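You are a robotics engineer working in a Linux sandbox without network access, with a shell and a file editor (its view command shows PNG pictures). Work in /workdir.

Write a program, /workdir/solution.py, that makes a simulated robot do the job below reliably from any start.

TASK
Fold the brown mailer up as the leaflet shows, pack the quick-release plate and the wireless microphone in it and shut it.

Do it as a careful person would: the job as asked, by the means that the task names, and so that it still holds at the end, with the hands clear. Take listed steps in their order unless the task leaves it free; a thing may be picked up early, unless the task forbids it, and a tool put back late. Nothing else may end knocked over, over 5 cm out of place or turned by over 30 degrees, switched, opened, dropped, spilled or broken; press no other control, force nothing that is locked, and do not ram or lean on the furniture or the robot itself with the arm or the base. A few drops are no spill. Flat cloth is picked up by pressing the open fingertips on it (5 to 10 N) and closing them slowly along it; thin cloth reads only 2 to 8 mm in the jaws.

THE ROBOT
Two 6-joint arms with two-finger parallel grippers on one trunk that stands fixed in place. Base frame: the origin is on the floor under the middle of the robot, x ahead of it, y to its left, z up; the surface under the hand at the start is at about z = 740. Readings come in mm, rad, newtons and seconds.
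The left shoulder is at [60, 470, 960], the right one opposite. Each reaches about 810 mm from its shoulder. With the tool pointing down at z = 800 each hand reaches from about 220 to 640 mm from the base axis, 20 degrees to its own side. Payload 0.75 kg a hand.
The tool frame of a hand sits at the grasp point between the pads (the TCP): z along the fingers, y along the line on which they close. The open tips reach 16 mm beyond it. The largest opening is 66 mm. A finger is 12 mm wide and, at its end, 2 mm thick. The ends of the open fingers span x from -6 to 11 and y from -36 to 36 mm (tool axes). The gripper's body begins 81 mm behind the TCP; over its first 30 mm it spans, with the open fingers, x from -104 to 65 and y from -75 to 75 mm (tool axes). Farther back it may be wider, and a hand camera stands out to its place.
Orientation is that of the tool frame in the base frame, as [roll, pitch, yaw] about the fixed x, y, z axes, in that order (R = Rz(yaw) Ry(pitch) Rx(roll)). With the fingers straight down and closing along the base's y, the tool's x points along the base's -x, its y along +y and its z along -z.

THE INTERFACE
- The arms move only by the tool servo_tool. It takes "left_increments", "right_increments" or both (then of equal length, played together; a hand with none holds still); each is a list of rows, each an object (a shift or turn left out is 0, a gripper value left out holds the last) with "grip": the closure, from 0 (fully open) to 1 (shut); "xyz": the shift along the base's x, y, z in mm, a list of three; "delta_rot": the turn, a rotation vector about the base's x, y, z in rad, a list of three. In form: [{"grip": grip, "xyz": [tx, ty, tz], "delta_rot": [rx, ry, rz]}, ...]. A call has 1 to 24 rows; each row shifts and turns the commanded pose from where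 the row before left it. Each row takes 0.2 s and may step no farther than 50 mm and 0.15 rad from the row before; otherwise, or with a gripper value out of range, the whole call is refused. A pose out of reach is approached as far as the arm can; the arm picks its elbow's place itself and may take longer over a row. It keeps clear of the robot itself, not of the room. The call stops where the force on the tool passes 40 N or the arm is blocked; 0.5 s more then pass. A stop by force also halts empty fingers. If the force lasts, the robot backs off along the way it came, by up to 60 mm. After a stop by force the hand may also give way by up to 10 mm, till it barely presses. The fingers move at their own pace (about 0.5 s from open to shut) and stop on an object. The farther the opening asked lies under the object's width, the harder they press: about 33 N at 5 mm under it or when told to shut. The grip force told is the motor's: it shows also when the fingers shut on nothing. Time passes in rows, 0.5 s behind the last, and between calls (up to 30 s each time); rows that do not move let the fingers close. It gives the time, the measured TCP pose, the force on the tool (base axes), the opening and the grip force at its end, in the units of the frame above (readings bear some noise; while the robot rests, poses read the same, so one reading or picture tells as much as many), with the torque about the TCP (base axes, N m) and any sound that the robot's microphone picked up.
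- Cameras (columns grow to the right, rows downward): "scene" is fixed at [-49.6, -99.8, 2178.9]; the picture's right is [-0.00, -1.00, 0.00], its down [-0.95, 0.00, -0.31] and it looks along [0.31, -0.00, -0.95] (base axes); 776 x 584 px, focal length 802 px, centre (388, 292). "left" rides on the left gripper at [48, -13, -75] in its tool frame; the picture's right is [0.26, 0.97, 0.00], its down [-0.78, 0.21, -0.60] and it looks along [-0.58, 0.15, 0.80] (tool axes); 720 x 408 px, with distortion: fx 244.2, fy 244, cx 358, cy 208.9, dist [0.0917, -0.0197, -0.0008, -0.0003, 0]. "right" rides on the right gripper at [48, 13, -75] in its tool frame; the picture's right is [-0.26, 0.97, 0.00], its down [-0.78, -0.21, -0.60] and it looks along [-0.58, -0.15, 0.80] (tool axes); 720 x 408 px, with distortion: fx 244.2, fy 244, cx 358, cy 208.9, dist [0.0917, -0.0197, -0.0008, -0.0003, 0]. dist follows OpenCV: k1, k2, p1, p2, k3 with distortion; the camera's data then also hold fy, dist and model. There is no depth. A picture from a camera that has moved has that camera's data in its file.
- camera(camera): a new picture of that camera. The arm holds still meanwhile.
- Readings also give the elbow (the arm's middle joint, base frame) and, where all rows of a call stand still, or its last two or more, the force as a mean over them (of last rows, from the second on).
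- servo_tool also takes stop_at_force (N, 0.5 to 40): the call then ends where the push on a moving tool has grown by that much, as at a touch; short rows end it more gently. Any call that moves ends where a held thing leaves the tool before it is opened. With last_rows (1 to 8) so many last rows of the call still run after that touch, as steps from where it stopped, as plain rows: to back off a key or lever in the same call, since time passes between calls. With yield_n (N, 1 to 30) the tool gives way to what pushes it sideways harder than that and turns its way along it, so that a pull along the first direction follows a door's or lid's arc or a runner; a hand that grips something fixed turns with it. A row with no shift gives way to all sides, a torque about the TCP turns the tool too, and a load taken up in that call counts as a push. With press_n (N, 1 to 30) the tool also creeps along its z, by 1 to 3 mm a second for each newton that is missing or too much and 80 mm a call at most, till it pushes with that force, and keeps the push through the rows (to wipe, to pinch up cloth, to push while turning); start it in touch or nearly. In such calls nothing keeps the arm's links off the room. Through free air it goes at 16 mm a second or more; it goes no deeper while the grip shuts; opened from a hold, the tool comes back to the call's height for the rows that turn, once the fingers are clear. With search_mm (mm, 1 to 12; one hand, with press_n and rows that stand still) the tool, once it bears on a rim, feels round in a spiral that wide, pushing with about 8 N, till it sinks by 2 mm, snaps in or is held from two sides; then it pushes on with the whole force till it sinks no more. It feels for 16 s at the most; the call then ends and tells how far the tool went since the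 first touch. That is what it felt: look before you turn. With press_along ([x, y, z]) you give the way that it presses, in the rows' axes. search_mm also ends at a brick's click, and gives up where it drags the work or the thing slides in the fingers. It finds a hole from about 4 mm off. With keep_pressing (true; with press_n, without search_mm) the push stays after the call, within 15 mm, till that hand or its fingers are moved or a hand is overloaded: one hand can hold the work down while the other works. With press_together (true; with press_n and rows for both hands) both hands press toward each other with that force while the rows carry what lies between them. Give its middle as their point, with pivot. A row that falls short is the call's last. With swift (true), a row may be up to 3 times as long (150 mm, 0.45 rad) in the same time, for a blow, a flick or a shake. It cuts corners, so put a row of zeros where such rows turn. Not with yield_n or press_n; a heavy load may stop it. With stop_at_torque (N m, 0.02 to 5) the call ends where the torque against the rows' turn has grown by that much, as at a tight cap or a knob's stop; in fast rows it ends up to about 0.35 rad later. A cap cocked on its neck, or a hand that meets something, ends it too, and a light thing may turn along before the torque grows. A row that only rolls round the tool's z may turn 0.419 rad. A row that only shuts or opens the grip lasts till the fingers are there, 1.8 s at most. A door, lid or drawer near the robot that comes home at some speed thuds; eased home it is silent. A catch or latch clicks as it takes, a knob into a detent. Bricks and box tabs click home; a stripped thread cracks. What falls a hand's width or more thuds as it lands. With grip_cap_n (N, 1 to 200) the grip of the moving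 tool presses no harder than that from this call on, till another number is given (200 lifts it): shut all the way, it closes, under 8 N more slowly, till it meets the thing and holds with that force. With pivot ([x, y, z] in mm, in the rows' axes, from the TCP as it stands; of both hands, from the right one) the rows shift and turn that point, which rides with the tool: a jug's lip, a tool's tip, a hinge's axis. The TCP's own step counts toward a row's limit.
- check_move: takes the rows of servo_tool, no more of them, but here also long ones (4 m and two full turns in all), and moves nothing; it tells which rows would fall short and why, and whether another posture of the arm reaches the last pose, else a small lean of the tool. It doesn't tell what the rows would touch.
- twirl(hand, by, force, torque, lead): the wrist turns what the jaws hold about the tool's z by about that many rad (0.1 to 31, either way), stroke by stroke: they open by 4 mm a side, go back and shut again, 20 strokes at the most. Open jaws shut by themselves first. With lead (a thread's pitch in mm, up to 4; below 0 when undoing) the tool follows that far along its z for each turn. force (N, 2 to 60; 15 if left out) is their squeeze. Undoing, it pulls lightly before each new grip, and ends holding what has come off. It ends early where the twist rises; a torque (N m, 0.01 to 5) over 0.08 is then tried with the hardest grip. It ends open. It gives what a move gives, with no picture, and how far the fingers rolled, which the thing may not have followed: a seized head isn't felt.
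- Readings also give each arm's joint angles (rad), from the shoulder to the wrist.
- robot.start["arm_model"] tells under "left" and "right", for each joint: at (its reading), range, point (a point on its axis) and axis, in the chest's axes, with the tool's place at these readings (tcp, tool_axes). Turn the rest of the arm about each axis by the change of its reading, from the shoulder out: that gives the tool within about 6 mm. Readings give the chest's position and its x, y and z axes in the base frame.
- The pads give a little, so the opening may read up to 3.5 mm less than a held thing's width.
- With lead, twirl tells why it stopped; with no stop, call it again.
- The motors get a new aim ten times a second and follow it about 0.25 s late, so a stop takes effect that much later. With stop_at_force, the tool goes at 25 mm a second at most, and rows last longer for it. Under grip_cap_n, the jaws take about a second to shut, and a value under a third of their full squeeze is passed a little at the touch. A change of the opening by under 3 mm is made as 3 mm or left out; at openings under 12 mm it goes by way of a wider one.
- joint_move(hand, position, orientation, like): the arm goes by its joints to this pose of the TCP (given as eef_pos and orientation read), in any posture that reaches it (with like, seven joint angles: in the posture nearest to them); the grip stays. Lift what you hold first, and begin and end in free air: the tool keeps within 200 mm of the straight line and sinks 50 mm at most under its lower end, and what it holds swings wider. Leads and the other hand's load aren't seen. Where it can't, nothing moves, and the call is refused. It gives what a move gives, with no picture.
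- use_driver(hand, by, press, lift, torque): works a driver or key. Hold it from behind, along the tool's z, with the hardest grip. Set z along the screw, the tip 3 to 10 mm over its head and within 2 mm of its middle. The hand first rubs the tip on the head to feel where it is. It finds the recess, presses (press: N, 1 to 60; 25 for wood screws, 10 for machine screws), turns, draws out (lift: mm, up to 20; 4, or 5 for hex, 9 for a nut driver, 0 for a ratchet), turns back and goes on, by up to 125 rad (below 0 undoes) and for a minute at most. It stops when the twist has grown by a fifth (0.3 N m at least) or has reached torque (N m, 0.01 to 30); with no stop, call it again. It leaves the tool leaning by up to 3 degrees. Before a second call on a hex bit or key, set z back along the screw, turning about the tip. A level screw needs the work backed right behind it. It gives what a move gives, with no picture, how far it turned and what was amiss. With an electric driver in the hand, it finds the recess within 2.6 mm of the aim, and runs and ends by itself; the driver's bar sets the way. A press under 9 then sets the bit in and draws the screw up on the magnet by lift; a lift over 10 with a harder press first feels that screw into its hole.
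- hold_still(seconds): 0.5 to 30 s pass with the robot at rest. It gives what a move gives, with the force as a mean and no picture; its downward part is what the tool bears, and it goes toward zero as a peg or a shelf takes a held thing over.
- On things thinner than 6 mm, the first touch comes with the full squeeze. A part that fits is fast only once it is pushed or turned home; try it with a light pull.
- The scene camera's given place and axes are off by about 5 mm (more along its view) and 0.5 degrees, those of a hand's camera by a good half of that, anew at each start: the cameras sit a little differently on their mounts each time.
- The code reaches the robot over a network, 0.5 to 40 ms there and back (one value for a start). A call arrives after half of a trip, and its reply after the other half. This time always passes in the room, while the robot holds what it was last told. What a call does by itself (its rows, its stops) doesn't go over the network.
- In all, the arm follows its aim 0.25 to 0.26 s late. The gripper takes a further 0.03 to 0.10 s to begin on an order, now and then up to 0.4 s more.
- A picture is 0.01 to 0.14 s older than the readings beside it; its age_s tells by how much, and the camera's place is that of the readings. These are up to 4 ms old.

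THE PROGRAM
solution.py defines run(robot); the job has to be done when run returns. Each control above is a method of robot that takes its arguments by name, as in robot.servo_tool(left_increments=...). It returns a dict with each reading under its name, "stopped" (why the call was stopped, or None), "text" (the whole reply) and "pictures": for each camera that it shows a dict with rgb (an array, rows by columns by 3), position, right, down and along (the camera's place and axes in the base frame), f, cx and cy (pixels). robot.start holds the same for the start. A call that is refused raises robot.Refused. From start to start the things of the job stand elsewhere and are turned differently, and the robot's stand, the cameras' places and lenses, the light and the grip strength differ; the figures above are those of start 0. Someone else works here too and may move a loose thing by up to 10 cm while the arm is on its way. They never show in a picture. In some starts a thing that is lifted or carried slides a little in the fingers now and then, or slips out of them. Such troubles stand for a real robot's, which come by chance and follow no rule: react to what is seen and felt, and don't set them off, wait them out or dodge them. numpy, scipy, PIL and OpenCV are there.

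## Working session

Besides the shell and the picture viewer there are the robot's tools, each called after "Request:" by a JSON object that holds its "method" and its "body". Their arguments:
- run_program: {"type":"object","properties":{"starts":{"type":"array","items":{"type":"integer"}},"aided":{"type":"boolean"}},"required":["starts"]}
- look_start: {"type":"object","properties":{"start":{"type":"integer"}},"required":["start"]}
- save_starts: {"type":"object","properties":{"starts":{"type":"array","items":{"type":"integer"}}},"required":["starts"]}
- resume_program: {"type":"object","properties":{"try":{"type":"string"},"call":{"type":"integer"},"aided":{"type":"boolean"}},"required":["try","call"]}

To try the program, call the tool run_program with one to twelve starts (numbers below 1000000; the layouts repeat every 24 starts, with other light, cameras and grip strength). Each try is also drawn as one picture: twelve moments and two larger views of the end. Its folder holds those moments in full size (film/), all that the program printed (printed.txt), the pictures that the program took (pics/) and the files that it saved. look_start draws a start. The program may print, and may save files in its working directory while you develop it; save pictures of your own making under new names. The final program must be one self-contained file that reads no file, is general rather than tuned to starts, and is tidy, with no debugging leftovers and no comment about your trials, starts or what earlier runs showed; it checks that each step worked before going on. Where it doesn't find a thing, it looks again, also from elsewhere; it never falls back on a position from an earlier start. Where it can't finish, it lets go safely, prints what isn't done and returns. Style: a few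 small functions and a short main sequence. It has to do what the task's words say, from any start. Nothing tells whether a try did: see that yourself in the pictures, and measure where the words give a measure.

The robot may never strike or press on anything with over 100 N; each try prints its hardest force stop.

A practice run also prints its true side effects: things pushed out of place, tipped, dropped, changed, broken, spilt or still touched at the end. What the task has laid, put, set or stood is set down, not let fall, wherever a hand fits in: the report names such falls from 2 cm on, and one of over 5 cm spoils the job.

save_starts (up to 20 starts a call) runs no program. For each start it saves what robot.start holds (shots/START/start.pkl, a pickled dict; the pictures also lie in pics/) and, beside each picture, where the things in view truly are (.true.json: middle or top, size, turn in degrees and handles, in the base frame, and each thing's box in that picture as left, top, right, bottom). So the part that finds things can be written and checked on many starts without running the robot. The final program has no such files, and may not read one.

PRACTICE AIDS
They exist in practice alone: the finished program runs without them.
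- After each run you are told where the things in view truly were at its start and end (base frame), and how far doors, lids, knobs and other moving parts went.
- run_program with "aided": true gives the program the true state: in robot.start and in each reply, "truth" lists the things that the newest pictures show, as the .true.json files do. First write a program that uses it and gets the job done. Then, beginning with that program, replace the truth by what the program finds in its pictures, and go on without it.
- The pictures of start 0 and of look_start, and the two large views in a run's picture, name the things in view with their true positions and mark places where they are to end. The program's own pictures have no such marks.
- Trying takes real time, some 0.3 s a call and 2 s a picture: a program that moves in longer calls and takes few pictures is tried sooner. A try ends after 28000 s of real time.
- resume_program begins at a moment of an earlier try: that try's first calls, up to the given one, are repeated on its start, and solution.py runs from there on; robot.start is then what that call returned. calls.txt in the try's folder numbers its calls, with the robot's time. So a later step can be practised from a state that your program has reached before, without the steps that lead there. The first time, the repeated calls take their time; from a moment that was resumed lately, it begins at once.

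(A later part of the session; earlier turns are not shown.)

```bash
cd /workdir && cat dev/model.py dev/dbg.py dev/par13.py dev/e.py mk.sh; cat dev/steps.py
```

```text
def mirrored(half): return half+[(-u,v) for u,v in half[::-1] if u]
def blank_panels():
    """name: (parent, point on the hinge, hinge axis, outline when flat)"""
    P={'base':(None,(0,0),(1,0),mirrored([(98.2,61.5),(98.2,-61.5)])),
       'front':('base',(0,-61.5),(-1,0),mirrored([(95,-61.5),(95,-124.3),(10,-124.3),(7,-117.2),(0,-114.3)])),
       'back':('base',(0,61.5),(1,0),mirrored([(95,124.5),(95,61.5)])),
       'lid':('back',(0,124.5),(1,0),mirrored([(87.3,244.3),(87.3,124.5)])),
       'tuck':('lid',(0,244.3),(1,0),mirrored([(61,301.7),(69,300),(75.5,295.5),(79.8,289),(81.3,281),(81.3,244.3)]))}
    ear=[(95,124),(128,120),(151.5,106),(151.5,68),(148.5,65.3),(95,65.3)]
    for side,s in (('left',-1),('right',1)):
        for name,parent,hinge,outline in (
            ('front ear','front',95,[(u,-v) for u,v in ear[::-1]]),('back ear','back',95,ear),
            ('wing','lid',87.3,[(87.3,237.3),(140.2,219),(140.2,176),(130,161.5),(120.5,150),(108.5,137),(98,130),(87.3,127)]),
            ('outer','base',98.2,[(98.2,63.5),(161.3,63.5),(161.3,-63.5),(98.2,-63.5)]),
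            ('top',side+' outer',161.3,[(161.3,59),(168,59),(168,-59),(161.3,-59)]),
            ('inner',side+' top',168,[(168,59),(228,55),(228,45),(231,43),(231,23),(228,21),(228,-21),(231,-23),(231,-43),(228,-45),(228,-55),(168,-59)])):
            P[side+' '+name]=(parent,(s*hinge,0),(0,-s),[(s*u,v) for u,v in outline[::s]])
    return P
PANELS=blank_panels()
def folded(angles):
    """name: (R, t) that takes flat (u, v, height over the middle of the card) into the blank's frame"""
    T={None:(np.eye(3),np.array([0,0,1.5]))}
    for name,(parent,point,axis,_) in PANELS.items():
        R0,t0=T[parent]; c=np.r_[point,0]; R=rot(np.r_[axis,0]*np.radians(angles.get(name,0)))
        T[name]=(R0@R,t0+R0@(c-R@c))
    return T
ORDER=['front wall','back wall','left front ear','left back ear','right front ear','right back ear','left outer wall','left wall top','left inner wall','right outer wall','right wall top','right inner wall','lid','left lid wing','right lid wing','tuck flap']
SHORT='F B lfe lbe rfe rbe lo lt li ro rt ri L lw rw T'.split()
def truths(rig): return {t['name'].replace('brown mailer','').strip():t for t in rig.r.get('truth',[])}
def show(rig,tag,pics=()):
    for c in pics: rig.r={**rig.r,**{k:v for k,v in rig.robot.camera(camera=c).items() if k in('truth',)}}
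    T=truths(rig); b=T.get('',{})
    a=' '.join(f"{s}{T[n]['now']:.0f}" for s,n in zip(SHORT,ORDER) if n in T and abs(T[n]['now'])>.5)
    e=' '.join(f"{h[0]}{np.round(rig.now(h)[0]-rig.goal[h][0]).astype(int).tolist()}F{np.round(rig.r[h+'_ft_force']).astype(int).tolist()}{'w%.0f'%rig.r[h+'_width'] if abs(rig.r[h+'_width']-66*(1-rig.arm[h].grip))>1.5 else ''}".replace(' ','') for h in HANDS)
    snd=[str(v) for k,v in rig.r.items() if 'sound' in k or 'heard' in k]
    print(tag,b.get('centre'),b.get('yaw'),b.get('tilt'),'|',a,'|',e,*snd)
def dirn(az,el): az,el=np.radians([az,el]); return np.array([np.cos(az)*np.cos(el),np.sin(az)*np.cos(el),-np.sin(el)])
class Frame:
    def __init__(s,x,y,a): s.set(x,y,a)
    def set(s,x,y,a): s.R=rot([0,0,a]); s.O=np.array([x,y,740.]); s.a=a
    def at(s,tip,az,el,roll=0,grip=1,off=0):
        """roll 0: closing direction horizontal, camera below; 90: tool y up"""
        R=s.R@tool(dirn(az,el),dirn(az+90,0))@rot([0,0,np.radians(roll)])
        return s.O+s.R@np.array(tip,float)-R@[3,off*33*(1-grip),16],R,grip
    def pose(s,tip,az,tilt=0,nod=0,dummy=1,grip=1,force=(0,0,0)):
        d=np.r_[cs(az),0]; l=np.r_[cs(az+90),0]
        R=s.R@rot(-np.radians(tilt)*l)@rot(-np.radians(nod)*d)@np.c_[-dummy*l,-dummy*d,[0,0,-1]]
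        return s.O+s.R@np.array(tip,float)-R@[4,dummy*33*(1-grip),16],R,grip,s.R@np.array(force,float)
    def raw(s,tip,R,grip=1,off=0,force=(0,0,0)):
        R=s.R@R; return s.O+s.R@np.array(tip,float)-R@[4,off,16],R,grip,s.R@np.array(force,float)
    def update(s,rig,guess=None):
        T=truths(rig); A=[];B=[]
        ref={'':(0,0),'inside':(0,4)}; piv={'back wall':(0,61.5),'front wall':(0,-61.5),'left outer wall':(-98.2,0),'right outer wall':(98.2,0)}
        for k,v in piv.items():
            if k in T: A.append(complex(*v));B.append(complex(*T[k]['pivot'][:2]))
        if '' in T: A.append(0);B.append(complex(*T['']['centre'][:2]))
        if len(A)<2:
            if guess is not None: s.set(*guess)
            print('no update'); return
        A=np.array(A);B=np.array(B); r=np.sum((B-B.mean())*np.conj(A-A.mean())); r/=abs(r); c=B.mean()-r*A.mean()
        s.set(c.real,c.imag,np.angle(r))
class Counted:
    def __init__(s,robot): s.robot=robot; s.n=0; s.start=robot.start
    def __getattr__(s,k):
        f=getattr(s.robot,k)
        if k=='Refused': return f
        def g(**a): s.n+=1; return f(**a)
        return g
def setup(robot):
    rig=Rig(Counted(robot))
    for h in HANDS: rig.arm[h].par=np.array(PAR[h]); rig.goal[h]=rig.now(h)
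    return rig,Frame(*BLANK)
def stages(robot,steps,ck=None):
    if ck:
        D=pickle.load(open('/workdir/runs/'+ck,'rb')); rig=Rig.__new__(Rig); rig.robot=Counted(robot); rig.robot.n=D['n']; rig.r=robot.start; rig.goal=D['goal']; rig.arm={}
        for h in HANDS:
            rig.arm[h]=a=Arm.__new__(Arm); a.force=np.zeros(3); a.bent=D['arm'][h]['q']; a.__dict__.update(D['arm'][h]); a.K=Kin.__new__(Kin); a.K.__dict__.update(D['K'][h])
        F=Frame(*D['F'])
        if type(robot).__name__=='Mock': robot.sync(rig)
    else: rig,F=setup(robot)
    rig.F=F; RIG.append(rig)
    for f in steps:
        f(rig,F); print('##',f.__name__,'call',rig.robot.n,'t',rig.r.get('time'))
        if not type(robot).__name__=='Mock': pickle.dump(dict(n=rig.robot.n,goal=rig.goal,F=(*F.O[:2],F.a),K={h:a.K.__dict__ for h,a in rig.arm.items()},arm={h:{k:v for k,v in a.__dict__.items() if k!='K'} for h,a in rig.arm.items()}),open(f.__name__+'.pkl','wb'))
def cs(a): return np.array([np.cos(np.radians(a)),np.sin(np.radians(a))])

def touch(rig,over=3,**poses):
    rig.move(**{h:[(p-[0,0,over],R,g)] for h,(p,R,g,*_) in poses.items()},step=8)
    return {h:round(float((rig.now(h)[0]-poses[h][0])[2]),1) for h in poses}
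def blend(a,b,t): return a+(b-a)*t

STATE={}
def assume(**k): STATE.update({n.replace('_',' '):v for n,v in k.items()})
RIG=[]
AVOID=set()

def news(r):
    for k,v in r.items():
        if not k.startswith(('left_','right_','chest','left joints allow','right joints allow')) and k not in('stopped','text','time','pictures','truth'): print('NEWS',k,str(v)[:160])
# cam left [ 0.5 -3.8 -4.5]
# cam right [-2.7 -2.1 -1.3]
PAR= {'left': [-0.01914, 0.01077, -0.01947, 0.04748, -0.02551, -0.00228, -0.00046, 0.00429, 0.0068, -0.00254, -7.75781, -2.22537, 1.56112, 0.00163, -0.00408], 'right': [-0.00754, 0.02426, -0.0198, 0.01816, -0.02937, -0.02693, -0.00082, 0.0023, 0.01168, 0.00057, -8.99932, -0.00905, -0.2293, 0.00658, -0.00675]}
BLANK= [286.7187, -17.0704, -1.4804]
FLIP=-1
def aside(rig,F):
    rig.move(**{h:[wing_pose(F,h)(0,110,46,0,7)] for h in HANDS},step=25); rig.rest()
def run(robot): stages(robot,[aside,shut],'058_start13/wings2.pkl')
cat dev/base.py dev/ctl.py dev/model.py dev/dbg.py dev/par${1:-13}.py dev/steps.py dev/e.py > solution.py
def place(rig,F,home=(400,0,-np.pi/2),u=115):
    home=np.array(home)
    for i in range(3):
        rig.fly(**pair(F,u,0,30,6)); dz=touch(rig,**pair(F,u,0,3,6))
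        G=Frame(*blend(np.array([*F.O[:2],F.a]),home,1.05)); A=pair(F,u,0,3,6,dz=dz); B=pair(G,u,0,3,6,dz=dz)
        f={h:(B[h][0]-A[h][0])/max(10,np.linalg.norm(B[h][0]-A[h][0]))*4-[0,0,7] for h in HANDS}
        go(rig,[{h:(*X[h][:3],f[h]) for h in HANDS} for X in (A,B)],step=10,turn=.04); show(rig,('drag',dz))
        go(rig,[B,pair(G,u,0,40,6)]); show(rig,'drag',['scene']); F.update(rig,home)
        if np.abs((np.array([*F.O[:2],F.a])-home)/[6,8,.04]).max()<1: break
def pair(F,u,v,z,tilt=2,grip=1,dz=None,dummy=1,nod=0):
    return {h:F.pose([-s*u,v,z+(dz[h] if dz else 0)],90-90*s,tilt,s*nod,s*dummy,grip) for h,s in SIDE.items()}
def go(rig,P,**k): rig.move(**{h:[p[h] for p in P] for h in P[0]},**k)
def pry(rig,F,hinge,edge,v,top):
    go(rig,[pair(F,edge+12,v,25)],step=20)
    dz=touch(rig,**pair(F,edge+10,v,0))
    r=edge-hinge-8
    arc=lambda t,r: pair(F,hinge+r*cs(t)[0],v,1.5+r*cs(t)[1],2+.4*t,dz=dz)
    go(rig,[pair(F,edge+10,v,-1,dz=dz),pair(F,edge-4,v,-.5,dz=dz)],step=4); show(rig,('in',dz))
    go(rig,[arc(t,r) for t in np.linspace(6,top,8)],step=8); show(rig,'up',['scene'])
    go(rig,[arc(top*.6,r+12),arc(top*.3,r+30),pair(F,edge+35,v,40)]); show(rig,'off')
def park(rig,F):
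    T=truths(rig); W=Frame(0,0,0); P={}
    for h,n in (('left','quick-release plate'),('right','wireless microphone')):
        c=T[n]['centre']
        P[h]=(np.array(c[:2]),T[n]['yaw'])
    def G(h,xy,yaw,z,g):
        yaw=(yaw+90+20*SIDE[h]+90)%180-90-20*SIDE[h]
        return np.r_[xy,740+z+16],rot([0,0,np.radians(yaw)])@np.diag([-1.,1,-1]),g
    for h in HANDS: rig.jump(h,*G(h,*P[h],100,0)[:2])
    rig.move(**{h:[G(h,*P[h],40,0),G(h,*P[h],5,0),G(h,*P[h],5,.5),G(h,*P[h],5,.5),G(h,*P[h],5,.5),G(h,*P[h],14,.5)]+[G(h,[400,430*s],90,z,g) for z,g in((14,.5),(5,.5),(5,0),(5,0),(60,0))] for h,s in SIDE.items()},step=20)
    for h in HANDS: rig.move(**{h:[pair(F,115,0,100)[h]]},step=30)
def ears(rig,F):
    pry(rig,F,95,151.5,-88,92); F.update(rig)
    pry(rig,F,95,151.5,88,92); F.update(rig); rig.move(**{h:[p] for h,p in pair(F,190,88,130).items()},step=30); rig.rest()
def wall(rig,F,s,e=30):
    name='back' if s>0 else 'front'; assume(**{name:0},lid=0,tuck=0,right_wing=0,left_wing=0)
    def W(h,th,gap=0,back=0,f=0,actual=None,eps=None):
        m=-SIDE[h]; u=np.r_[m,0,0]
        def frame(th,eps):
            rad=np.r_[0,s*cs(th)[0],cs(th)[1]]; n=np.r_[0,-s*cs(th)[1],cs(th)[0]]
            return rad,cs(eps)[0]*u+cs(eps)[1]*n,cs(eps)[1]*u-cs(eps)[0]*n
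        if eps is None: eps=np.interp(th,[22,35,60,90,115,138],[42,34,15,0,-8,-17])
        rad,along,normal=frame(th,eps); out=cs(e)[0]*along+cs(e)[1]*rad
        if actual: rad,along,_=frame(*actual)
        return F.raw(np.r_[95*m,61.5*s,1.5]+26*rad+20*along+back*out,tool(-out,-s*m*normal),1-gap/66,0,(0,0,-f))
    both=lambda *P,**k: rig.move(**{h:[W(h,*p) for p in P] for h in HANDS},**k)
    rig.enter(**{h:[W(h,22,34,90,0,(0,48))]+[W(h,t) for t in range(22,142,15)] for h in HANDS})
    both((22,34,45,0,(0,48)),(22,34,0,0,(0,52))); show(rig,'in',['right'])
    both((22,0),(22,0),(22,0),squeeze=.15); show(rig,'pinch')
    for ths in ((35,48),(60,75,90),(105,120),(130,140)):
        assume(**{name:ths[0]}); both(*[(t,0,0,3) for t in ths]); show(rig,ths[-1],['scene'])
    both(*[(t,0,0,2,None,eps) for t,eps in((125,-12),(110,-6),(95,0),(80,0),(68,0))],(68,30,0,0,None,0),(68,30,70,0,None,0)); assume(**{name:68}); rig.rest(); show(rig,'out',['scene']); F.update(rig)
def front(rig,F): wall(rig,F,-1)
def back(rig,F): wall(rig,F,1)
def home(rig,F): place(rig,F,(418,0,-np.pi/2))
def angles(rig,**d):
    T=truths(rig); return {k:T[k+' wall']['now'] if k+' wall' in T else v for k,v in d.items()}
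def other(h): return HANDS[h=='left']
def floor_hold(F,o,u=8):
    m=SIDE[o]; return lambda z,f=0: F.raw([u*m,0,z],rot([0,-m*np.radians(18),0])@tool([0,0,-1],[0,-m,0]),0,0,(0,0,-f))
def press(rig,F,o,u=8):
    H=floor_hold(F,o,u); rig.enter(**{o:[H(110),H(3)]}); rig.move(**{o:[H(20),H(3),H(3,18)]},step=16)
def lift(rig,F,o,u=8):
    H=floor_hold(F,o,u); rig.move(**{o:[H(3),H(130)]},step=25); rig.rest(o)
def fold_ears(rig,F,h,A,start,top,lean):
    m=-SIDE[h]; assume(**A,lid=0,tuck=0,right_wing=0,left_wing=0)
    def W(s,e,f=0,d=44,r=28,out=8):
        w=A['back' if s>0 else 'front']; rad=np.r_[0,s*cs(w)[0],cs(w)[1]]; n=np.r_[0,-s*cs(w)[1],cs(w)[0]]; u=np.r_[m,0,0]
        along=cs(e)[0]*u+cs(e)[1]*n; normal=cs(e)[1]*u-cs(e)[0]*n
        az=np.interp(e,[20,110,150],[s*12,-18*(s>0),-s*lean[s>0]]); axis=np.r_[m*cs(az)[0],cs(az)[1],1.1]
        return F.raw(np.r_[95*m,61.5*s,1.5]+r*rad+d*along+out*normal,tool(-axis,np.cross([0,0,1],axis)),1,0,-f*normal)
    rig.enter(**{h:[W(-1,start,d=90,r=70,out=20),W(-1,start),W(-1,top),W(1,start),W(1,top)]})
    for s in (-1,1):
        come=[W(1,0,d=110,r=50,out=-40),W(1,0,d=100,r=35,out=20)] if s>0 and not start else [W(s,start,d=70-start/3,r=40,out=20)]
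        rig.move(**{h:come+[W(s,start,out=20)]},step=25)
        rig.move(**{h:[W(s,e,2.5,r=np.interp(e,[90,150],[28,10])) for e in np.linspace(start+10,top,9)]}); show(rig,top,['scene'])
        rig.move(**{h:[W(s,e,r=10) for e in (145,120,100,80)]+[W(s,76,out=20,r=14),W(s,72,out=45)]},step=16)
    rig.move(**{h:[W(1,70,out=60),W(1,70,out=120,r=90)]},step=25); rig.rest(h); show(rig,'out',['scene']); F.update(rig)
def first_ears(rig,F,h):
    press(rig,F,other(h)); fold_ears(rig,F,h,angles(rig,front=68,back=62),0,170,(12,18)); lift(rig,F,other(h))
def earsR(rig,F): first_ears(rig,F,'right')
def earsL(rig,F): first_ears(rig,F,'left')
def inner(rig,F): rig.enter(**{h:[pair(F,240,0,60)[h],pair(F,200,0,50,26)[h]] for h in HANDS}); pry(rig,F,168,228,0,60); rig.move(**{h:[p] for h,p in pair(F,260,0,130).items()},step=30); rig.rest(); F.update(rig)
def roller(F,h):
    m=-SIDE[h]
    def W(al,be,ga,d,tilt,gap=0,f=0,out=3,v=-6,drag=0):
        ph=al+be+ga; p=np.array([98.2,1.5])+63.1*cs(al)+6.7*cs(al+be)+d*cs(ph)+out*cs(ph-90); push=f*cs(ph+90)+drag*f*cs(ph)
        if gap<0: gap=min(66,99.7-gap-1-p[0])
        R=rot([0,m*np.radians(tilt),0])@rot([np.radians(np.interp(tilt,[0,12,25,45],[26,23,8,0])),0,0])@tool([0,0,-1],[-1,0,0])
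        return F.raw([m*p[0],v,p[1]],R,1-gap/66,m*gap/2,(m*push[0],0,push[1]))
    return W
def clamp(F,o):
    m=SIDE[o]
    def C(u,z,gap,f=0,v=2,e=24):
        R=tool([m*cs(e)[0],0,-cs(e)[1]],[0,m,0])
        return F.raw(np.array([-m*u,v,z])-R@[10,0,-21],R,1-gap/66,0,(0,0,-f))
    return C
def raise_side(rig,F,h):
    W=roller(F,h)
    up=[W(al,0,ga,d,45,0,f) for al,ga,d,f in ((0,35,42,1),(10,48,40,3),(25,50,38,3),(45,50,36,3),(65,52,34,3),(80,54,33,4),(90,55,32,6))]
    rig.enter(**{h:[W(0,0,40,110,45,out=30),W(0,0,27,60,45,out=20)]+up+[W(90,60,60,45,0),W(90,90,90,45,0)]})
    rig.move(**{h:[W(0,0,27,80,45,out=22),W(0,0,27,55,45,out=14),W(0,0,27,48,45,out=10)]},step=16)
    rig.move(**{h:up[:3]},step=8); show(rig,25,['scene'])
    rig.move(**{h:up[3:]},step=8); show(rig,90,['scene'])
def hold_walls(rig,F,o):
    C=clamp(F,o)
    rig.enter(**{o:[C(130,120,66),C(100,66,66),C(96,52,0)]})
    rig.move(**{o:[C(100,80,66),C(100,66,66),C(100,65,66,8)]}); show(rig,'touch',['scene',o])
    assume(front=90,back=90); [STATE.pop(k) for k in list(STATE) if 'ear' in k]
    rig.move(**{o:[C(98,61,40,10),C(96,55,14,12),C(96,54,8,12)]},squeeze=.08); show(rig,'upright',['scene',o])
def rim(F,h):
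    m=-SIDE[h]; return lambda z,g=1,f=0,t=-3: F.raw([m*95,-6,z],rot([0,m*np.radians(t),0])@rot([np.radians(26),0,0])@tool([0,0,-1],[-1,0,0]),g,0,(0,0,-f))
def straddle(F,h,du=0):
    m=-SIDE[h]
    def S(u,z,tilt,gap,f=0,way=270):
        R=rot([0,m*np.radians(tilt),0])@rot([np.radians(np.interp(tilt,[0,12,25,45],[26,23,8,0])),0,0])@tool([0,0,-1],[-1,0,0])
        return F.raw([m*(u+du),-3,z],R,1-gap/66,m*gap/2,(m*f*cs(way)[0],0,f*cs(way)[1]))
    return S
def lock(rig,F,h,du=0):
    S=straddle(F,h,du); P=rim(F,h)
    def tip(tag):
        show(rig,tag,['scene']); p,R=rig.now(h); g=rig.r[h+'_width']; print('   tip',(F.R.T@(p+R@[4,-SIDE[h]*g/2,16]-F.O)).round(1),g)
    F.update(rig)
    rig.move(**{h:[S(84,88,30,0,3,205),S(91,79,15,0,4,205),S(91,79,15,44,4,205)]},step=6,squeeze=.06); tip('spread')
    rig.move(**{h:[S(88,77,15,44,14,220),S(84,73,12,44,22,228)]},step=2.5); tip('bend')
    rig.move(**{h:[S(80,68,8,44,18,232),S(72,58,4,40,11,245),S(67,45,0,36,7,260),S(68,32,0,34,4,270),S(69,21,0,33,2,270)]},step=5); tip('over')
    rig.move(**{h:[S(80,20,0,21),P(20,.85),P(20),P(20),P(20)]},step=5,squeeze=.06); tip('shut')
    rig.move(**{h:[P(19,1,8),P(18,1,12),P(17,1,12),P(14,1,12),P(11,1,12)]},cap=8); show(rig,'seat',['scene'])
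    rig.move(**{h:[P(14,1,10,0)]*3},cap=200)
def raiseR(rig,F):
    assume(front=70,back=62,lid=0,tuck=0,right_wing=0,left_wing=0,**{s+'_'+w+'_ear':85 for s in HANDS for w in('front','back')},left_inner=27)
    press(rig,F,'left',-15); raise_side(rig,F,'right'); lift(rig,F,'left',-15)
def holdL(rig,F): hold_walls(rig,F,'left')
def lockR(rig,F): lock(rig,F,'right')
def release(rig,F,o='left'):
    C=clamp(F,o); rig.move(**{o:[C(96,56,8),C(100,85,8),C(130,130,8)]},step=16); rig.rest(o); show(rig,'released',['scene'])
def raiseL(rig,F): assume(front=87,back=87,lid=0,tuck=0,right_wing=0,left_wing=0); raise_side(rig,F,'left')
def lockL(rig,F): lock(rig,F,'left')
def leave(rig,F):
    rig.move(**{h:[rim(F,h)(14,1,0,0),rim(F,h)(14,.5,0,0),rim(F,h)(100,.5,0,0)] for h in HANDS},step=20,squeeze=.12); rig.rest(); show(rig,'left',['scene']); F.update(rig)
def pack(rig,F):
    assume(front=90,back=88,lid=0,tuck=0,right_wing=0,left_wing=0,right_outer=90,left_outer=90)
    T=truths(rig); N={'left':('quick-release plate',50,-33),'right':('wireless microphone',46,35)}
    R0=rot([np.radians(4),0,0])@tool([0,0,-1],[1,0,0]); G={}
    for h,(n,w,u) in N.items():
        c=T[n]['centre'] if n in T else (400,430*SIDE[h]); G[h]=Frame(*c[:2],np.radians(T[n]['yaw']-180 if n in T else -90))
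    at=lambda h,z,g: G[h].raw([0,-4,z],R0,g)
    rig.enter(**{h:[at(h,70,0),at(h,6,0),F.raw([N[h][2],-4,9],R0)] for h in HANDS})
    rig.move(**{h:[at(h,6,0),at(h,6,.5),at(h,6,.5),at(h,6,.5),at(h,95,.5)] for h in HANDS},step=16); show(rig,'got',HANDS)
    for h,(n,w,u) in N.items():
        put=lambda z,g,u=u: F.raw([u,-4,z],R0,g); g=1-(w+5)/66
        rig.move(**{h:[put(95,.5,-160*SIDE[h]),put(95,.5)]},step=30); rig.move(**{h:[put(30,.5),put(8,.5),put(8,.5)]},step=12); show(rig,'down',[h])
        rig.move(**{h:[put(8,g),put(8,g),put(100,g),put(130,g,-200*SIDE[h])]},step=20); rig.rest(h); show(rig,'put',['scene']); F.update(rig)
def wing_pose(F,h,e=0):
    m=-SIDE[h]
    def W(w,r,gap=0,back=0,off=0,s=78,L=-2,f=0):
        up=np.r_[0,-cs(L)[1],cs(L)[0]]; front=np.r_[0,-cs(L)[0],-cs(L)[1]]; u=np.r_[m,0,0]
        along=cs(w)[0]*u+cs(w)[1]*front; normal=cs(w)[0]*front-cs(w)[1]*u; out=cs(e)[0]*along+cs(e)[1]*up
        return F.raw(np.r_[87.2*m,63,64.5]+s*up+r*along+back*out+off*normal,tool(-out,m*normal),1-gap/66,0,(0,0,-f))
    return W
def wings(rig,F):
    assume(front=90,back=88,lid=0,tuck=0,right_outer=90,left_outer=90); STATE.pop('right wing',0); STATE.pop('left wing',0)
    W={h:wing_pose(F,h) for h in HANDS}; both=lambda *P,**k: rig.move(**{h:[W[h](*p) for p in P] for h in HANDS},**k)
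    rig.enter(**{h:[W[h](0,14,30,90)]+[W[h](w,14) for w in (0,30,60,90)] for h in HANDS})
    both((0,14,30),step=16); show(rig,'in',HANDS)
    both((0,14),(0,14),(0,14),squeeze=.15)
    both(*[(w,14) for w in (15,30,45)]); show(rig,45,['scene'])
    both(*[(w,14) for w in (60,75,88)]); show(rig,88,['scene'])
    both((70,14),(50,14),(45,14,24),(45,14,24,60)); show(rig,'off',['scene']); F.update(rig)
def wings2(rig,F):
    W={h:wing_pose(F,h) for h in HANDS}; both=lambda *P,**k: rig.move(**{h:[W[h](0,r,gap,0,front-gap/2) for r,front,gap in P] for h in HANDS},**k)
    both((95,50,38),(75,14,38),(36,16,38),step=20); show(rig,'side',['scene'])
    both((24,22,38),(12,30,38),(0,33,38),step=6); show(rig,'90',['scene'])
    both((-12,33,38),(-25,31,36),(-33,24,29),step=6,squeeze=.06); show(rig,'wipe',['scene'])
    both((-35,10,13),(-35,2,0),(-35,2,0),(-35,2,0),step=6,squeeze=.08); show(rig,'pinch',['scene'])
    both((-33,24,29),(-25,34,42),(0,36,46),(40,30,46),step=8,squeeze=.08); show(rig,'free',['scene']); F.update(rig)
def tuck_pose(F,h,e,u,flip=1):
    m=-SIDE[h]
    def W(t,r,gap=0,back=0,off=0,L=-1,f=0):
        up=np.r_[0,-cs(L)[1],cs(L)[0]]; along=np.r_[0,-cs(L+t)[1],cs(L+t)[0]]; normal=np.r_[0,-cs(L+t)[0],-cs(L+t)[1]]
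        out=cs(e)[0]*along+[m*cs(e)[1],0,0]
        return F.raw(np.r_[m*u,62.5,64.5]+119.8*up+r*along+back*out+off*normal,tool(-out,flip*m*normal),1-gap/66,0,(0,0,-f))
    return W
def tuck(rig,F,h='right'):
    W=tuck_pose(F,h,62,35,FLIP); one=lambda *P,**k: rig.move(**{h:[W(*p) for p in P]},**k)
    rig.enter(**{h:[W(0,22,30,90)]+[W(t,22) for t in (0,30,60,90)]})
    one((0,22,30),step=16); show(rig,'in',[h])
    one((0,22),(0,22),(0,22),squeeze=.15)
    one(*[(t,22,0,0,0,3,4) for t in (15,30,45)]); show(rig,45,['scene'])
    one(*[(t,22,0,0,0,3,4) for t in (60,75,90)]); show(rig,90,['scene'])
    one((70,22),(50,22),(44,22,24),(44,22,24,80)); show(rig,'off',['scene']); F.update(rig); rig.rest(h)
def corner(F,h):
    m=-SIDE[h]
    def C(L,T,r,nod,gap=None,e=None,down=0,fore=0,out=2,u=10):
        """front fingertip r along the tuck; without a gap the other fingertip lies on the lid"""
        up=lambda a: np.r_[0,-cs(a)[1],cs(a)[0]]
        H=np.r_[m*u,61.5,64.5]+119.8*up(L); P=H+r*up(L+T)+out*up(L+T-90)
        if gap is None: gap=(2-(P-H)@up(L-90))/cs(nod+90-L)[1]
        if e is None: e=np.interp(L,[0,30,60],[32,24,8])
        R=rot([np.radians(nod),0,0])@rot([0,m*np.radians(e),0])@tool([0,0,-1],[0,m,0])
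        return F.raw(P,R,1-gap/66,-m*gap/2,(0,-fore,-down))
    return C
def shut(rig,F,h='right'):
    C=corner(F,h); one=lambda *Q,**k: rig.move(**{h:[C(*q) for q in Q]},**k)
    rig.enter(**{h:[C(0,42,46,0,50,40,out=22),C(0,170,35,0,6),C(60,110,30,20)]})
    one((0,42,44,0,50,36),(1,60,44,0,50),(1,90,42,0,48,None,3),step=6); show(rig,'90',['scene'])
    one((0,115,42,0,45,None,3),(0,135,41,0,35,None,3),(0,150,39,0,24),step=6,squeeze=.06); show(rig,'wipe',['scene'])
    one((0,165,36,0,12),(0,176,35,0,0),(0,176,35,0,0),(0,176,35,0,0),step=6,squeeze=.08); show(rig,'pinch',['scene'])
    one((3,160,35,0,None,None,6),(15,150,34,0,None,None,8,3),(30,135,33,5,None,None,6,2),(45,122,32,12,None,None,4),step=6,squeeze=.06); show(rig,'45',['scene'])
    one((56,116,31,18,None,None,3),(63,114,30,22,None,None,3),step=5,squeeze=.06); show(rig,'63',['scene'])
    one((68,109,28,24,None,None,3),(72,105,26,26,None,None,3),step=5,squeeze=.06); show(rig,'72',['scene'])
    top=lambda L,nod,gap,f,lift=0: F.raw(np.r_[10,61.5-90*cs(L)[1],66.5+90*cs(L)[0]+lift],rot([np.radians(nod),0,0])@rot([0,np.radians(8),0])@tool([0,0,-1],[0,1,0]),1-gap/66,gap/2,(0,0,-f))
    rig.move(**{h:[top(74,10,50,3),top(82,0,50,4),top(90,0,50,5)]},step=5,squeeze=.06); show(rig,'home',['scene'])
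    rig.move(**{h:[top(91,0,50,14)]*2},step=5); show(rig,'press',['scene'])
    rig.move(**{h:[top(90,0,50,0),top(90,0,50,0,100)]},step=10); show(rig,'off',['scene']); rig.rest(h)
    rig.r=rig.robot.hold_still(seconds=20); show(rig,'later',['scene'])
```

Request:
{"method": "resume_program", "body": {"try": "058_start13", "call": 227, "aided": true}}

```text
start 13: the program ran to its end; ended at 488 s after 29 calls; force stops 0; side effects: return box flap is still touched; picture: runs/059_start13/film.png
truly, at the start (base frame, mm): brown mailer middle [287.0, -17.0, 741.0], turned -85.0 degrees; quick-release plate middle [507.0, 217.0, 748.0], turned 1.0 degrees; brown mailer inside top [291.0, -17.0, 743.0], turned -85.0 degrees; wireless microphone middle [451.0, -298.0, 749.0], turned 132.0 degrees; brown mailer left back ear middle [367.0, 113.0, 741.0], turned to 0.0 degrees (shut 90.0, open 0.0); brown mailer left lid wing middle [461.0, 110.0, 741.0], turned to 0.0 degrees (shut 90.0, open 0.0); brown mailer left wall top middle [272.0, 147.0, 741.0], turned to 0.0 degrees (shut 90.0, open 0.0); brown mailer left inner wall middle [269.0, 181.0, 741.0], turned to 0.0 degrees (shut 90.0, open 0.0); brown mailer left outer wall middle [275.0, 112.0, 741.0], turned to 0.0 degrees (shut 90.0, open 0.0); brown mailer back wall middle [380.0, -9.0, 741.0], turned to -0.0 degrees (shut 90.0, open 0.0); brown mailer lid middle [470.0, 0.0, 741.0], turned to -0.0 degrees (shut 90.0, open 0.0); brown mailer left front ear middle [184.0, 97.0, 741.0], turned to -0.0 degrees (shut 90.0, open 0.0); brown mailer tuck flap middle [558.0, 7.0, 741.0], turned to -0.0 degrees (shut 90.0, open 0.0); brown mailer right inner wall middle [305.0, -215.0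, 741.0], turned to 0.0 degrees (shut 90.0, open 0.0); brown mailer right wall top middle [302.0, -181.0, 741.0], turned to 0.0 degrees (shut 90.0, open 0.0); brown mailer right outer wall middle [298.0, -147.0, 741.0], turned to 0.0 degrees (shut 90.0, open 0.0)
truly, at the end (base frame, mm): brown mailer middle [290.0, -161.0, 788.0], turned -170.0 degrees; quick-release plate middle [355.0, -168.0, 783.0], turned 10.0 degrees; wireless microphone middle [305.0, -190.0, 768.0], turned 10.0 degrees; brown mailer tuck flap middle [319.0, -337.0, 893.0], turned to 32.2 degrees (shut 90.0, open 0.0); brown mailer lid middle [311.0, -290.0, 823.0], turned to 6.5 degrees (shut 90.0, open 0.0); brown mailer left lid wing middle [417.0, -266.0, 830.0], turned to 22.7 degrees (shut 90.0, open 0.0); brown mailer right lid wing middle [228.0, -288.0, 840.0], turned to 102.4 degrees (shut 90.0, open 0.0); brown mailer left wall top middle [392.0, -193.0, 828.0], turned to 91.1 degrees (shut 90.0, open 0.0); brown mailer back wall middle [300.0, -224.0, 761.0], turned to 89.3 degrees (shut 90.0, open 0.0); brown mailer right wall top middle [204.0, -225.0, 829.0], turned to 79.9 degrees (shut 90.0, open 0.0); brown mailer left inner wall middle [384.0, -170.0, 809.0], turned to 88.3 degrees (shut 90.0, open 0.0); brown mailer left outer wall middle [391.0, -169.0, 808.0], turned to 89.6 degrees (shut 90.0, open 0.0); brown mailer front wall middle [287.0, -146.0, 856.0], turned to 89.7 degrees (shut 90.0, open 0.0); brown mailer right inner wall middle [204.0, -202.0, 809.0], turned to 99.3 degrees (shut 90.0, open 0.0); brown mailer right outer wall middle [197.0, -202.0, 808.0], turned to 89.6 degrees (shut 90.0, open 0.0); leaflet middle [742.0, -335.0, 873.0], turned -100.0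 degrees
truly, parts that move: brown mailer left back ear turns from 90 (shut) to 0 (open) degrees: 0 at the start, 0 to 0 on the way, 0 at the end; brown mailer left lid wing turns from 90 (shut) to 0 (open) degrees: 0 at the start, -0.3 to 57 on the way, 22.7 at the end; brown mailer left wall top turns from 90 (shut) to 0 (open) degrees: 0 at the start, 0 to 91.3 on the way, 91.1 at the end; brown mailer left inner wall turns from 90 (shut) to 0 (open) degrees: 0 at the start, 0 to 99.7 on the way, 88.3 at the end; brown mailer left outer wall turns from 90 (shut) to 0 (open) degrees: 0 at the start, 0 to 89.7 on the way, 89.6 at the end; brown mailer back wall turns from 90 (shut) to 0 (open) degrees: -0 at the start, -0 to 91.2 on the way, 89.3 at the end; brown mailer lid turns from 90 (shut) to 0 (open) degrees: -0 at the start, -7.6 to 29.8 on the way, 6.5 at the end; brown mailer left front ear turns from 90 (shut) to 0 (open) degrees: -0 at the start, -0 to -0 on the way, -0 at the end
## aside call 229 t 433.2
refused it found no way there; nothing moved
refused it found no way there; nothing moved
90 [350.0, -104.0, 741.0] -164.0 0 | F90 lo90 lt81 li98 ro90 rt80 ri100 lw26 rw103 T42 | l[0,-1,2]F[-1,1,1] r[-2,-3,-6]F[20,13,1]
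wipe [350.0, -104.0, 741.0] -164.0 0 | F90 lo90 lt81 li98 ro90 rt80 ri100 lw26 rw103 T42 | l[0,-1,2]F[-1,0,0] r[1,1,-2]F[-18,-13,-2]
pinch [350.0, -104.0, 741.0] -164.0 0 | F90 lo90 lt81 li98 ro90 rt80 ri100 lw26 rw103 T42 | l[0,-1,2]F[-1,0,0] r[0,-1,-2]F[-11,-10,0]
45 [313.0, -118.0, 741.0] -165.0 0 | F90 lo90 lt81 ro90 rt80 ri100 lw26 rw102 T46 | l[0,-1,2]F[0,0,0] r[-2,-3,-5]F[12,12,0]
63 [286.0, -128.0, 741.0] -166.0 0 | F90 lo90 lt81 ro90 rt80 ri99 L6 lw26 T62 | l[0,-1,2]F[-1,0,0] r[3,-3,3]F[13,14,2]
72 [285.0, -130.0, 741.0] -167.0 0 | F90 lo90 lt81 ro90 rt80 ri99 L8 lw26 T64 | l[0,-1,2]F[-1,0,1] r[8,2,20]F[14,14,12]
home [285.0, -134.0, 746.0] -170.0 3 | F90 lo90 lt81 ro90 rt80 ri99 L18 lw26 T61 | l[0,-1,2]F[-1,1,1] r[-4,4,11]F[-4,4,22]
press [286.0, -134.0, 752.0] -170.0 7 | F90 lo90 lt89 ro90 rt80 ri99 L30 lw25 T56 | l[0,-1,2]F[-1,0,2] r[-5,3,8]F[0,9,26]
off [286.0, -135.0, 741.0] -170.0 0 | F90 lo90 lt91 ro90 rt80 ri99 L13 lw23 T42 | l[0,-1,2]F[0,0,1] r[1,0,1]F[-2,-2,-6]
later [290.0, -161.0, 788.0] -170.0 50 | F90 B89 lo90 lt91 li88 ro90 rt80 ri99 L6 lw23 rw102 T32 | l[0,-1,2]F[-1,0,0] r[-3,-2,-1]F[2,2,-2]
## shut call 256 t 487.5
```

View /workdir/runs/059_start13/film.png

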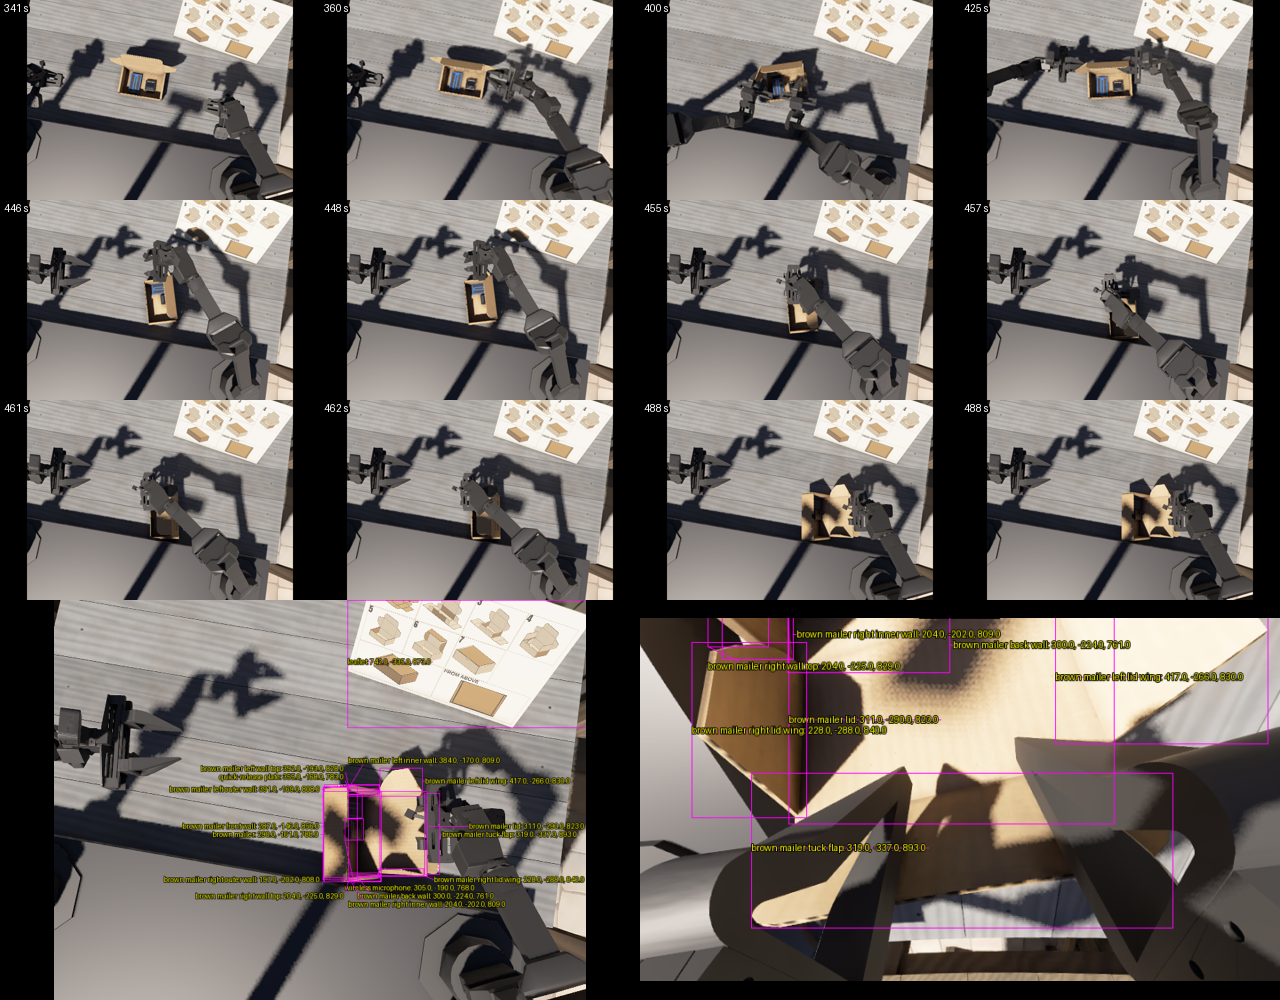

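```bash
cd /workdir && cat runs/059_start13/printed.txt | head; tail -40 runs/059_start13/calls.txt | cut -c1-200; ls runs/059_start13/pics runs/059_start13/film; tail -12 runs/058_start13/printed.txt; cat mock.py
```

```text
## aside call 229 t 433.2
refused it found no way there; nothing moved
refused it found no way there; nothing moved
90 [350.0, -104.0, 741.0] -164.0 0 | F90 lo90 lt81 li98 ro90 rt80 ri100 lw26 rw103 T42 | l[0,-1,2]F[-1,1,1] r[-2,-3,-6]F[20,13,1]
wipe [350.0, -104.0, 741.0] -164.0 0 | F90 lo90 lt81 li98 ro90 rt80 ri100 lw26 rw103 T42 | l[0,-1,2]F[-1,0,0] r[1,1,-2]F[-18,-13,-2]
pinch [350.0, -104.0, 741.0] -164.0 0 | F90 lo90 lt81 li98 ro90 rt80 ri100 lw26 rw103 T42 | l[0,-1,2]F[-1,0,0] r[0,-1,-2]F[-11,-10,0]
45 [313.0, -118.0, 741.0] -165.0 0 | F90 lo90 lt81 ro90 rt80 ri100 lw26 rw102 T46 | l[0,-1,2]F[0,0,0] r[-2,-3,-5]F[12,12,0]
63 [286.0, -128.0, 741.0] -166.0 0 | F90 lo90 lt81 ro90 rt80 ri99 L6 lw26 T62 | l[0,-1,2]F[-1,0,0] r[3,-3,3]F[13,14,2]
72 [285.0, -130.0, 741.0] -167.0 0 | F90 lo90 lt81 ro90 rt80 ri99 L8 lw26 T64 | l[0,-1,2]F[-1,0,1] r[8,2,20]F[14,14,12]
home [285.0, -134.0, 746.0] -170.0 3 | F90 lo90 lt81 ro90 rt80 ri99 L18 lw26 T61 | l[0,-1,2]F[-1,1,1] r[-4,4,11]F[-4,4,22]
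215 400.4 s camera
216 404.0 s servo_tool
217 404.1 s camera
218 408.0 s servo_tool
219 408.0 s camera
220 410.4 s servo_tool
221 410.5 s camera
222 412.7 s servo_tool
223 412.7 s camera
224 425.0 s servo_tool
225 425.0 s camera
226 429.5 s servo_tool
227 429.6 s camera
228 431.0 s servo_tool
229 433.2 s servo_tool
230 435.5 s joint_move
231 437.9 s joint_move
232 440.5 s joint_move
233 443.0 s servo_tool
234 445.8 s servo_tool
235 445.8 s camera
236 448.2 s servo_tool
237 448.2 s camera
238 450.4 s servo_tool
239 450.5 s camera
240 454.9 s servo_tool
241 454.9 s camera
242 456.9 s servo_tool
243 457.0 s camera
244 458.4 s servo_tool
245 458.4 s camera
246 460.6 s servo_tool
247 460.6 s camera
248 461.8 s servo_tool
249 461.8 s camera
250 464.8 s servo_tool
251 464.9 s camera
252 467.0 s servo_tool
253 487.5 s hold_still
254 487.5 s camera
runs/059_start13/film:
00_341s.png
01_360s.png
02_400s.png
03_425s.png
04_446s.png
05_448s.png
06_455s.png
07_457s.png
08_461s.png
09_462s.png
10_488s.png
11_488s.png

runs/059_start13/pics:
276_scene.json
276_scene.png
286_scene.json
286_scene.png
288_scene.json
288_scene.png
290_scene.json
290_scene.png
292_scene.json
292_scene.png
294_scene.json
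294_scene.png
296_scene.json
296_scene.png
298_scene.json
298_scene.png
300_scene.json
300_scene.png
302_scene.json
302_scene.png
305_scene.json
305_scene.png
## tuck2 call 204 t 381.7
in [403.0, 24.0, 741.0] -94.0 0 | F90 B91 lo90 lt80 li100 ro90 rt80 ri100 L1 rw1 T42 | l[-1,0,-2]F[-12,6,6] r[-1,1,-2]F[-10,-5,5]
45 [404.0, -2.0, 742.0] -80.0 0 | F90 B90 lo90 lt80 li100 ro90 rt80 ri100 L-1 lw24 rw58 T42 | l[-8,-8,-3]F[5,-6,-9]w8 r[-1,2,-1]F[8,8,-8]w2
88 [412.0, -24.0, 742.0] -79.0 0 | F90 B90 lt80 li100 ro90 rt80 ri100 L-1 lw70 rw101 T42 | l[-5,-5,-3]F[-5,10,5]w4 r[-1,1,-2]F[-2,-9,5]w2
off [413.0, -9.0, 741.0] -81.0 0 | F90 B90 lo90 lt80 li100 ro90 rt80 ri100 lw34 rw50 T42 | l[-1,-2,-1]F[6,-5,-10] r[1,0,-1]F[6,4,-9]
## wings call 217 t 403.8
side [413.0, -9.0, 741.0] -81.0 0 | F90 B90 lo90 lt80 li100 ro90 rt80 ri100 lw34 rw50 T42 | l[-2,-1,-3]F[-9,5,5] r[0,0,-3]F[-12,-5,4]
90 [412.0, -13.0, 741.0] -81.0 0 | F90 B90 lo90 lt80 li100 ro90 rt80 ri100 L1 lw74 rw93 T42 | l[1,2,-4]F[-10,9,4] r[3,-4,0]F[12,1,-6]
wipe [419.0, -16.0, 741.0] -80.0 0 | F90 B90 lo90 lt80 li100 ro90 rt80 ri100 L-2 lw132 rw145 T42 | l[0,1,-4]F[-9,9,6] r[2,-2,-3]F[-12,-9,5]
pinch [415.0, -16.0, 742.0] -80.0 0 | F90 B89 lo90 lt80 li100 rt80 ri100 L-2 lw172 rw172 T42 | l[0,1,-4]F[-11,9,7]w5 r[1,-1,-2]F[-7,-6,5]w8
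free [421.0, -16.0, 741.0] -80.0 0 | F90 B90 lo90 lt80 li100 ro90 rt80 ri100 L-1 lw93 rw94 T42 | l[-1,0,-2]F[10,-4,-9] r[-1,-1,0]F[2,2,-5]
## wings2 call 227 t 419.5
import sys,pickle,runpy,numpy as np
sys.path.insert(0,'dev')
from base import *
exec(open('dev/ctl.py').read().split('class Arm')[0])
import shape
class Mock:
    class Refused(Exception): pass
    def __init__(s,n):
        s.start=pickle.load(open(f'shots/{n}/start.pkl','rb')); s.start['truth']=__import__('json').load(open(f'shots/{n}/pics/000_scene.true.json'))['things']; s.K={h:Kin(s.start['arm_model'][h]) for h in HANDS}
        s.q={h:joints(s.start,h) for h in HANDS}; s.c={h:pose(s.start,h) for h in HANDS}; s.g={h:0 for h in HANDS}; s.t=0; s.n=0
    def reply(s):
        r=dict(stopped=None,text='',time=s.t,pictures={}); s.n+=1
        for h in HANDS:
            p,R=s.K[h].fk(s.q[h])[:2]
            r.update({h+'_eef_pos':p,h+'_orientation':Rot.from_matrix(R).as_euler('xyz'),h+'_joint angles':np.insert(s.q[h],2,0),h+'_ft_force':np.zeros(3),h+'_finger_force':0,h+'_width':66*(1-s.g[h])})
        return r
    def joint_move(s,hand,position,orientation,like):
        s.rig=s.G['RIG'][0]; s.F=s.rig.F; q0=s.q[hand]
        s.c[hand]=(np.array(position),Rot.from_euler('xyz',orientation).as_matrix()); q1,e=s.K[hand].ik(*s.c[hand],np.delete(like,2)); s.t+=2
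        s.rig.sent={hand:[s.K[hand].fk(q0+(q1-q0)*t)[:2] for t in np.linspace(0,1,12)]}; s.i=0; s.q[hand]=q1
        for _ in range(12): s.check()
        return s.reply()
    def servo_tool(s,**k):
        s.rig=s.G['RIG'][0]; s.F=s.rig.F
        if s.rig.sent is not s.last: s.last=s.rig.sent; s.i=0
        for i in range(max(len(v) for n,v in k.items() if 'incr' in n)):
            for h,row in [(h,k[h+'_increments'][i]) for h in HANDS if h+'_increments' in k]:
                p,R=s.c[h]; s.c[h]=(p+row.get('xyz',0),rot(row.get('delta_rot',[0,0,0]))@R); s.g[h]=row.get('grip',s.g[h])
                a=s.K[h]; q,e=a.ik(*s.c[h],s.q[h]); g=gravity(*a.fk(q)[2:],s.c[h][1]); s.q[h]=q+np.array([0,2.8*g[1],1.4*g[2],0,0,0])/1000
            s.check()
        for h in HANDS: s.q[h]=s.rig.arm[h].q
        s.t+=.5+.2*max(len(v) for n,v in k.items() if 'incr' in n); return s.reply()
    def check(s):
        P={h:s.rig.sent[h][min(s.i,len(s.rig.sent[h])-1)] if h in s.rig.sent else s.rig.goal[h] for h in HANDS}; s.i+=1; C={h:shape.cloud(h,s.g[h])@P[h][1].T+P[h][0] for h in HANDS}
        m={}; tag={}
        d,i,n,h,o=min((*shape.who(h,s.g[h],*P[h],C[o]),h,o) for h,o in(HANDS,HANDS[::-1])); m['hands']=d; tag['hands']=f'{h[0]}.{n}/{shape.NAMES[i//125]}'
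        for h in HANDS:
            c=C[h]; m['plat'+h[0]]=np.maximum(c[:,0]-176,c[:,2]-838).min(); m['low'+h[0]]=c[1000:,2].min()-740; m['J6'+h[0]]=(3.14-abs(s.q[h][5]))*50; m['J4'+h[0]]=(3.14-abs(s.q[h][3]))*50; m['J5'+h[0]]=abs(s.q[h][4])*50; m['elb'+h[0]]=s.q[h][2]*40
        if s.F is not None:
            T=s.G['folded'](s.G['STATE'])
            for n,v in s.G['STATE'].items():
                X=(s.grid(n)@T[n][0].T+T[n][1])@s.F.R.T+s.F.O
                for h in HANDS:
                    d,i,w=shape.who(h,s.g[h],*P[h],X,body=n not in s.G['AVOID']); m[h[0]+':'+n]=d+10; tag[h[0]+':'+n]=w
        for k,v in m.items():
            if v<s.low.get(k,(999,))[0]: s.low[k]=(v,tag.get(k,''))
    def show(s,rig,tag,*a,**k):
        s.F=rig.F; w=' '.join(f"{k}({t})={v-10*(':' in k):.0f}".replace('()','') for k,(v,t) in s.low.items() if v<15); s.low={}
        if w: print(tag,w,*[s.q[h][3:].round(1) for h in HANDS])
    low={}; F=None; last=None
    def grid(s,n):
        o=np.array(s.G['PANELS'][n][3],float); e=np.concatenate([np.linspace(a,b,6) for a,b in zip(o,np.roll(o,1,0))]); c=o.mean(0)
        e=np.concatenate([c+(e-c)*k for k in(1,.7,.35)]); return np.c_[e,0*e[:,0]]
    def camera(s,camera): s.n+=1; return dict(pictures={camera:s.start['pictures'][camera]},truth=[])
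    def check_move(s,**k): return dict(text='')
    def sync(s,rig):
        for h,a in rig.arm.items(): s.c[h]=a.cmd; s.q[h]=a.q; s.g[h]=a.grip
        rig.r=s.reply()
    def hold_still(s,seconds): s.t+=seconds; return s.reply()
if __name__=='__main__':
    m=Mock(int(sys.argv[1]) if len(sys.argv)>1 else 13); G=runpy.run_path('solution.py'); G['run'].__globals__['show']=m.show; m.G=G['run'].__globals__; G['run'](m); print('time',round(m.t),'calls',m.n)
```

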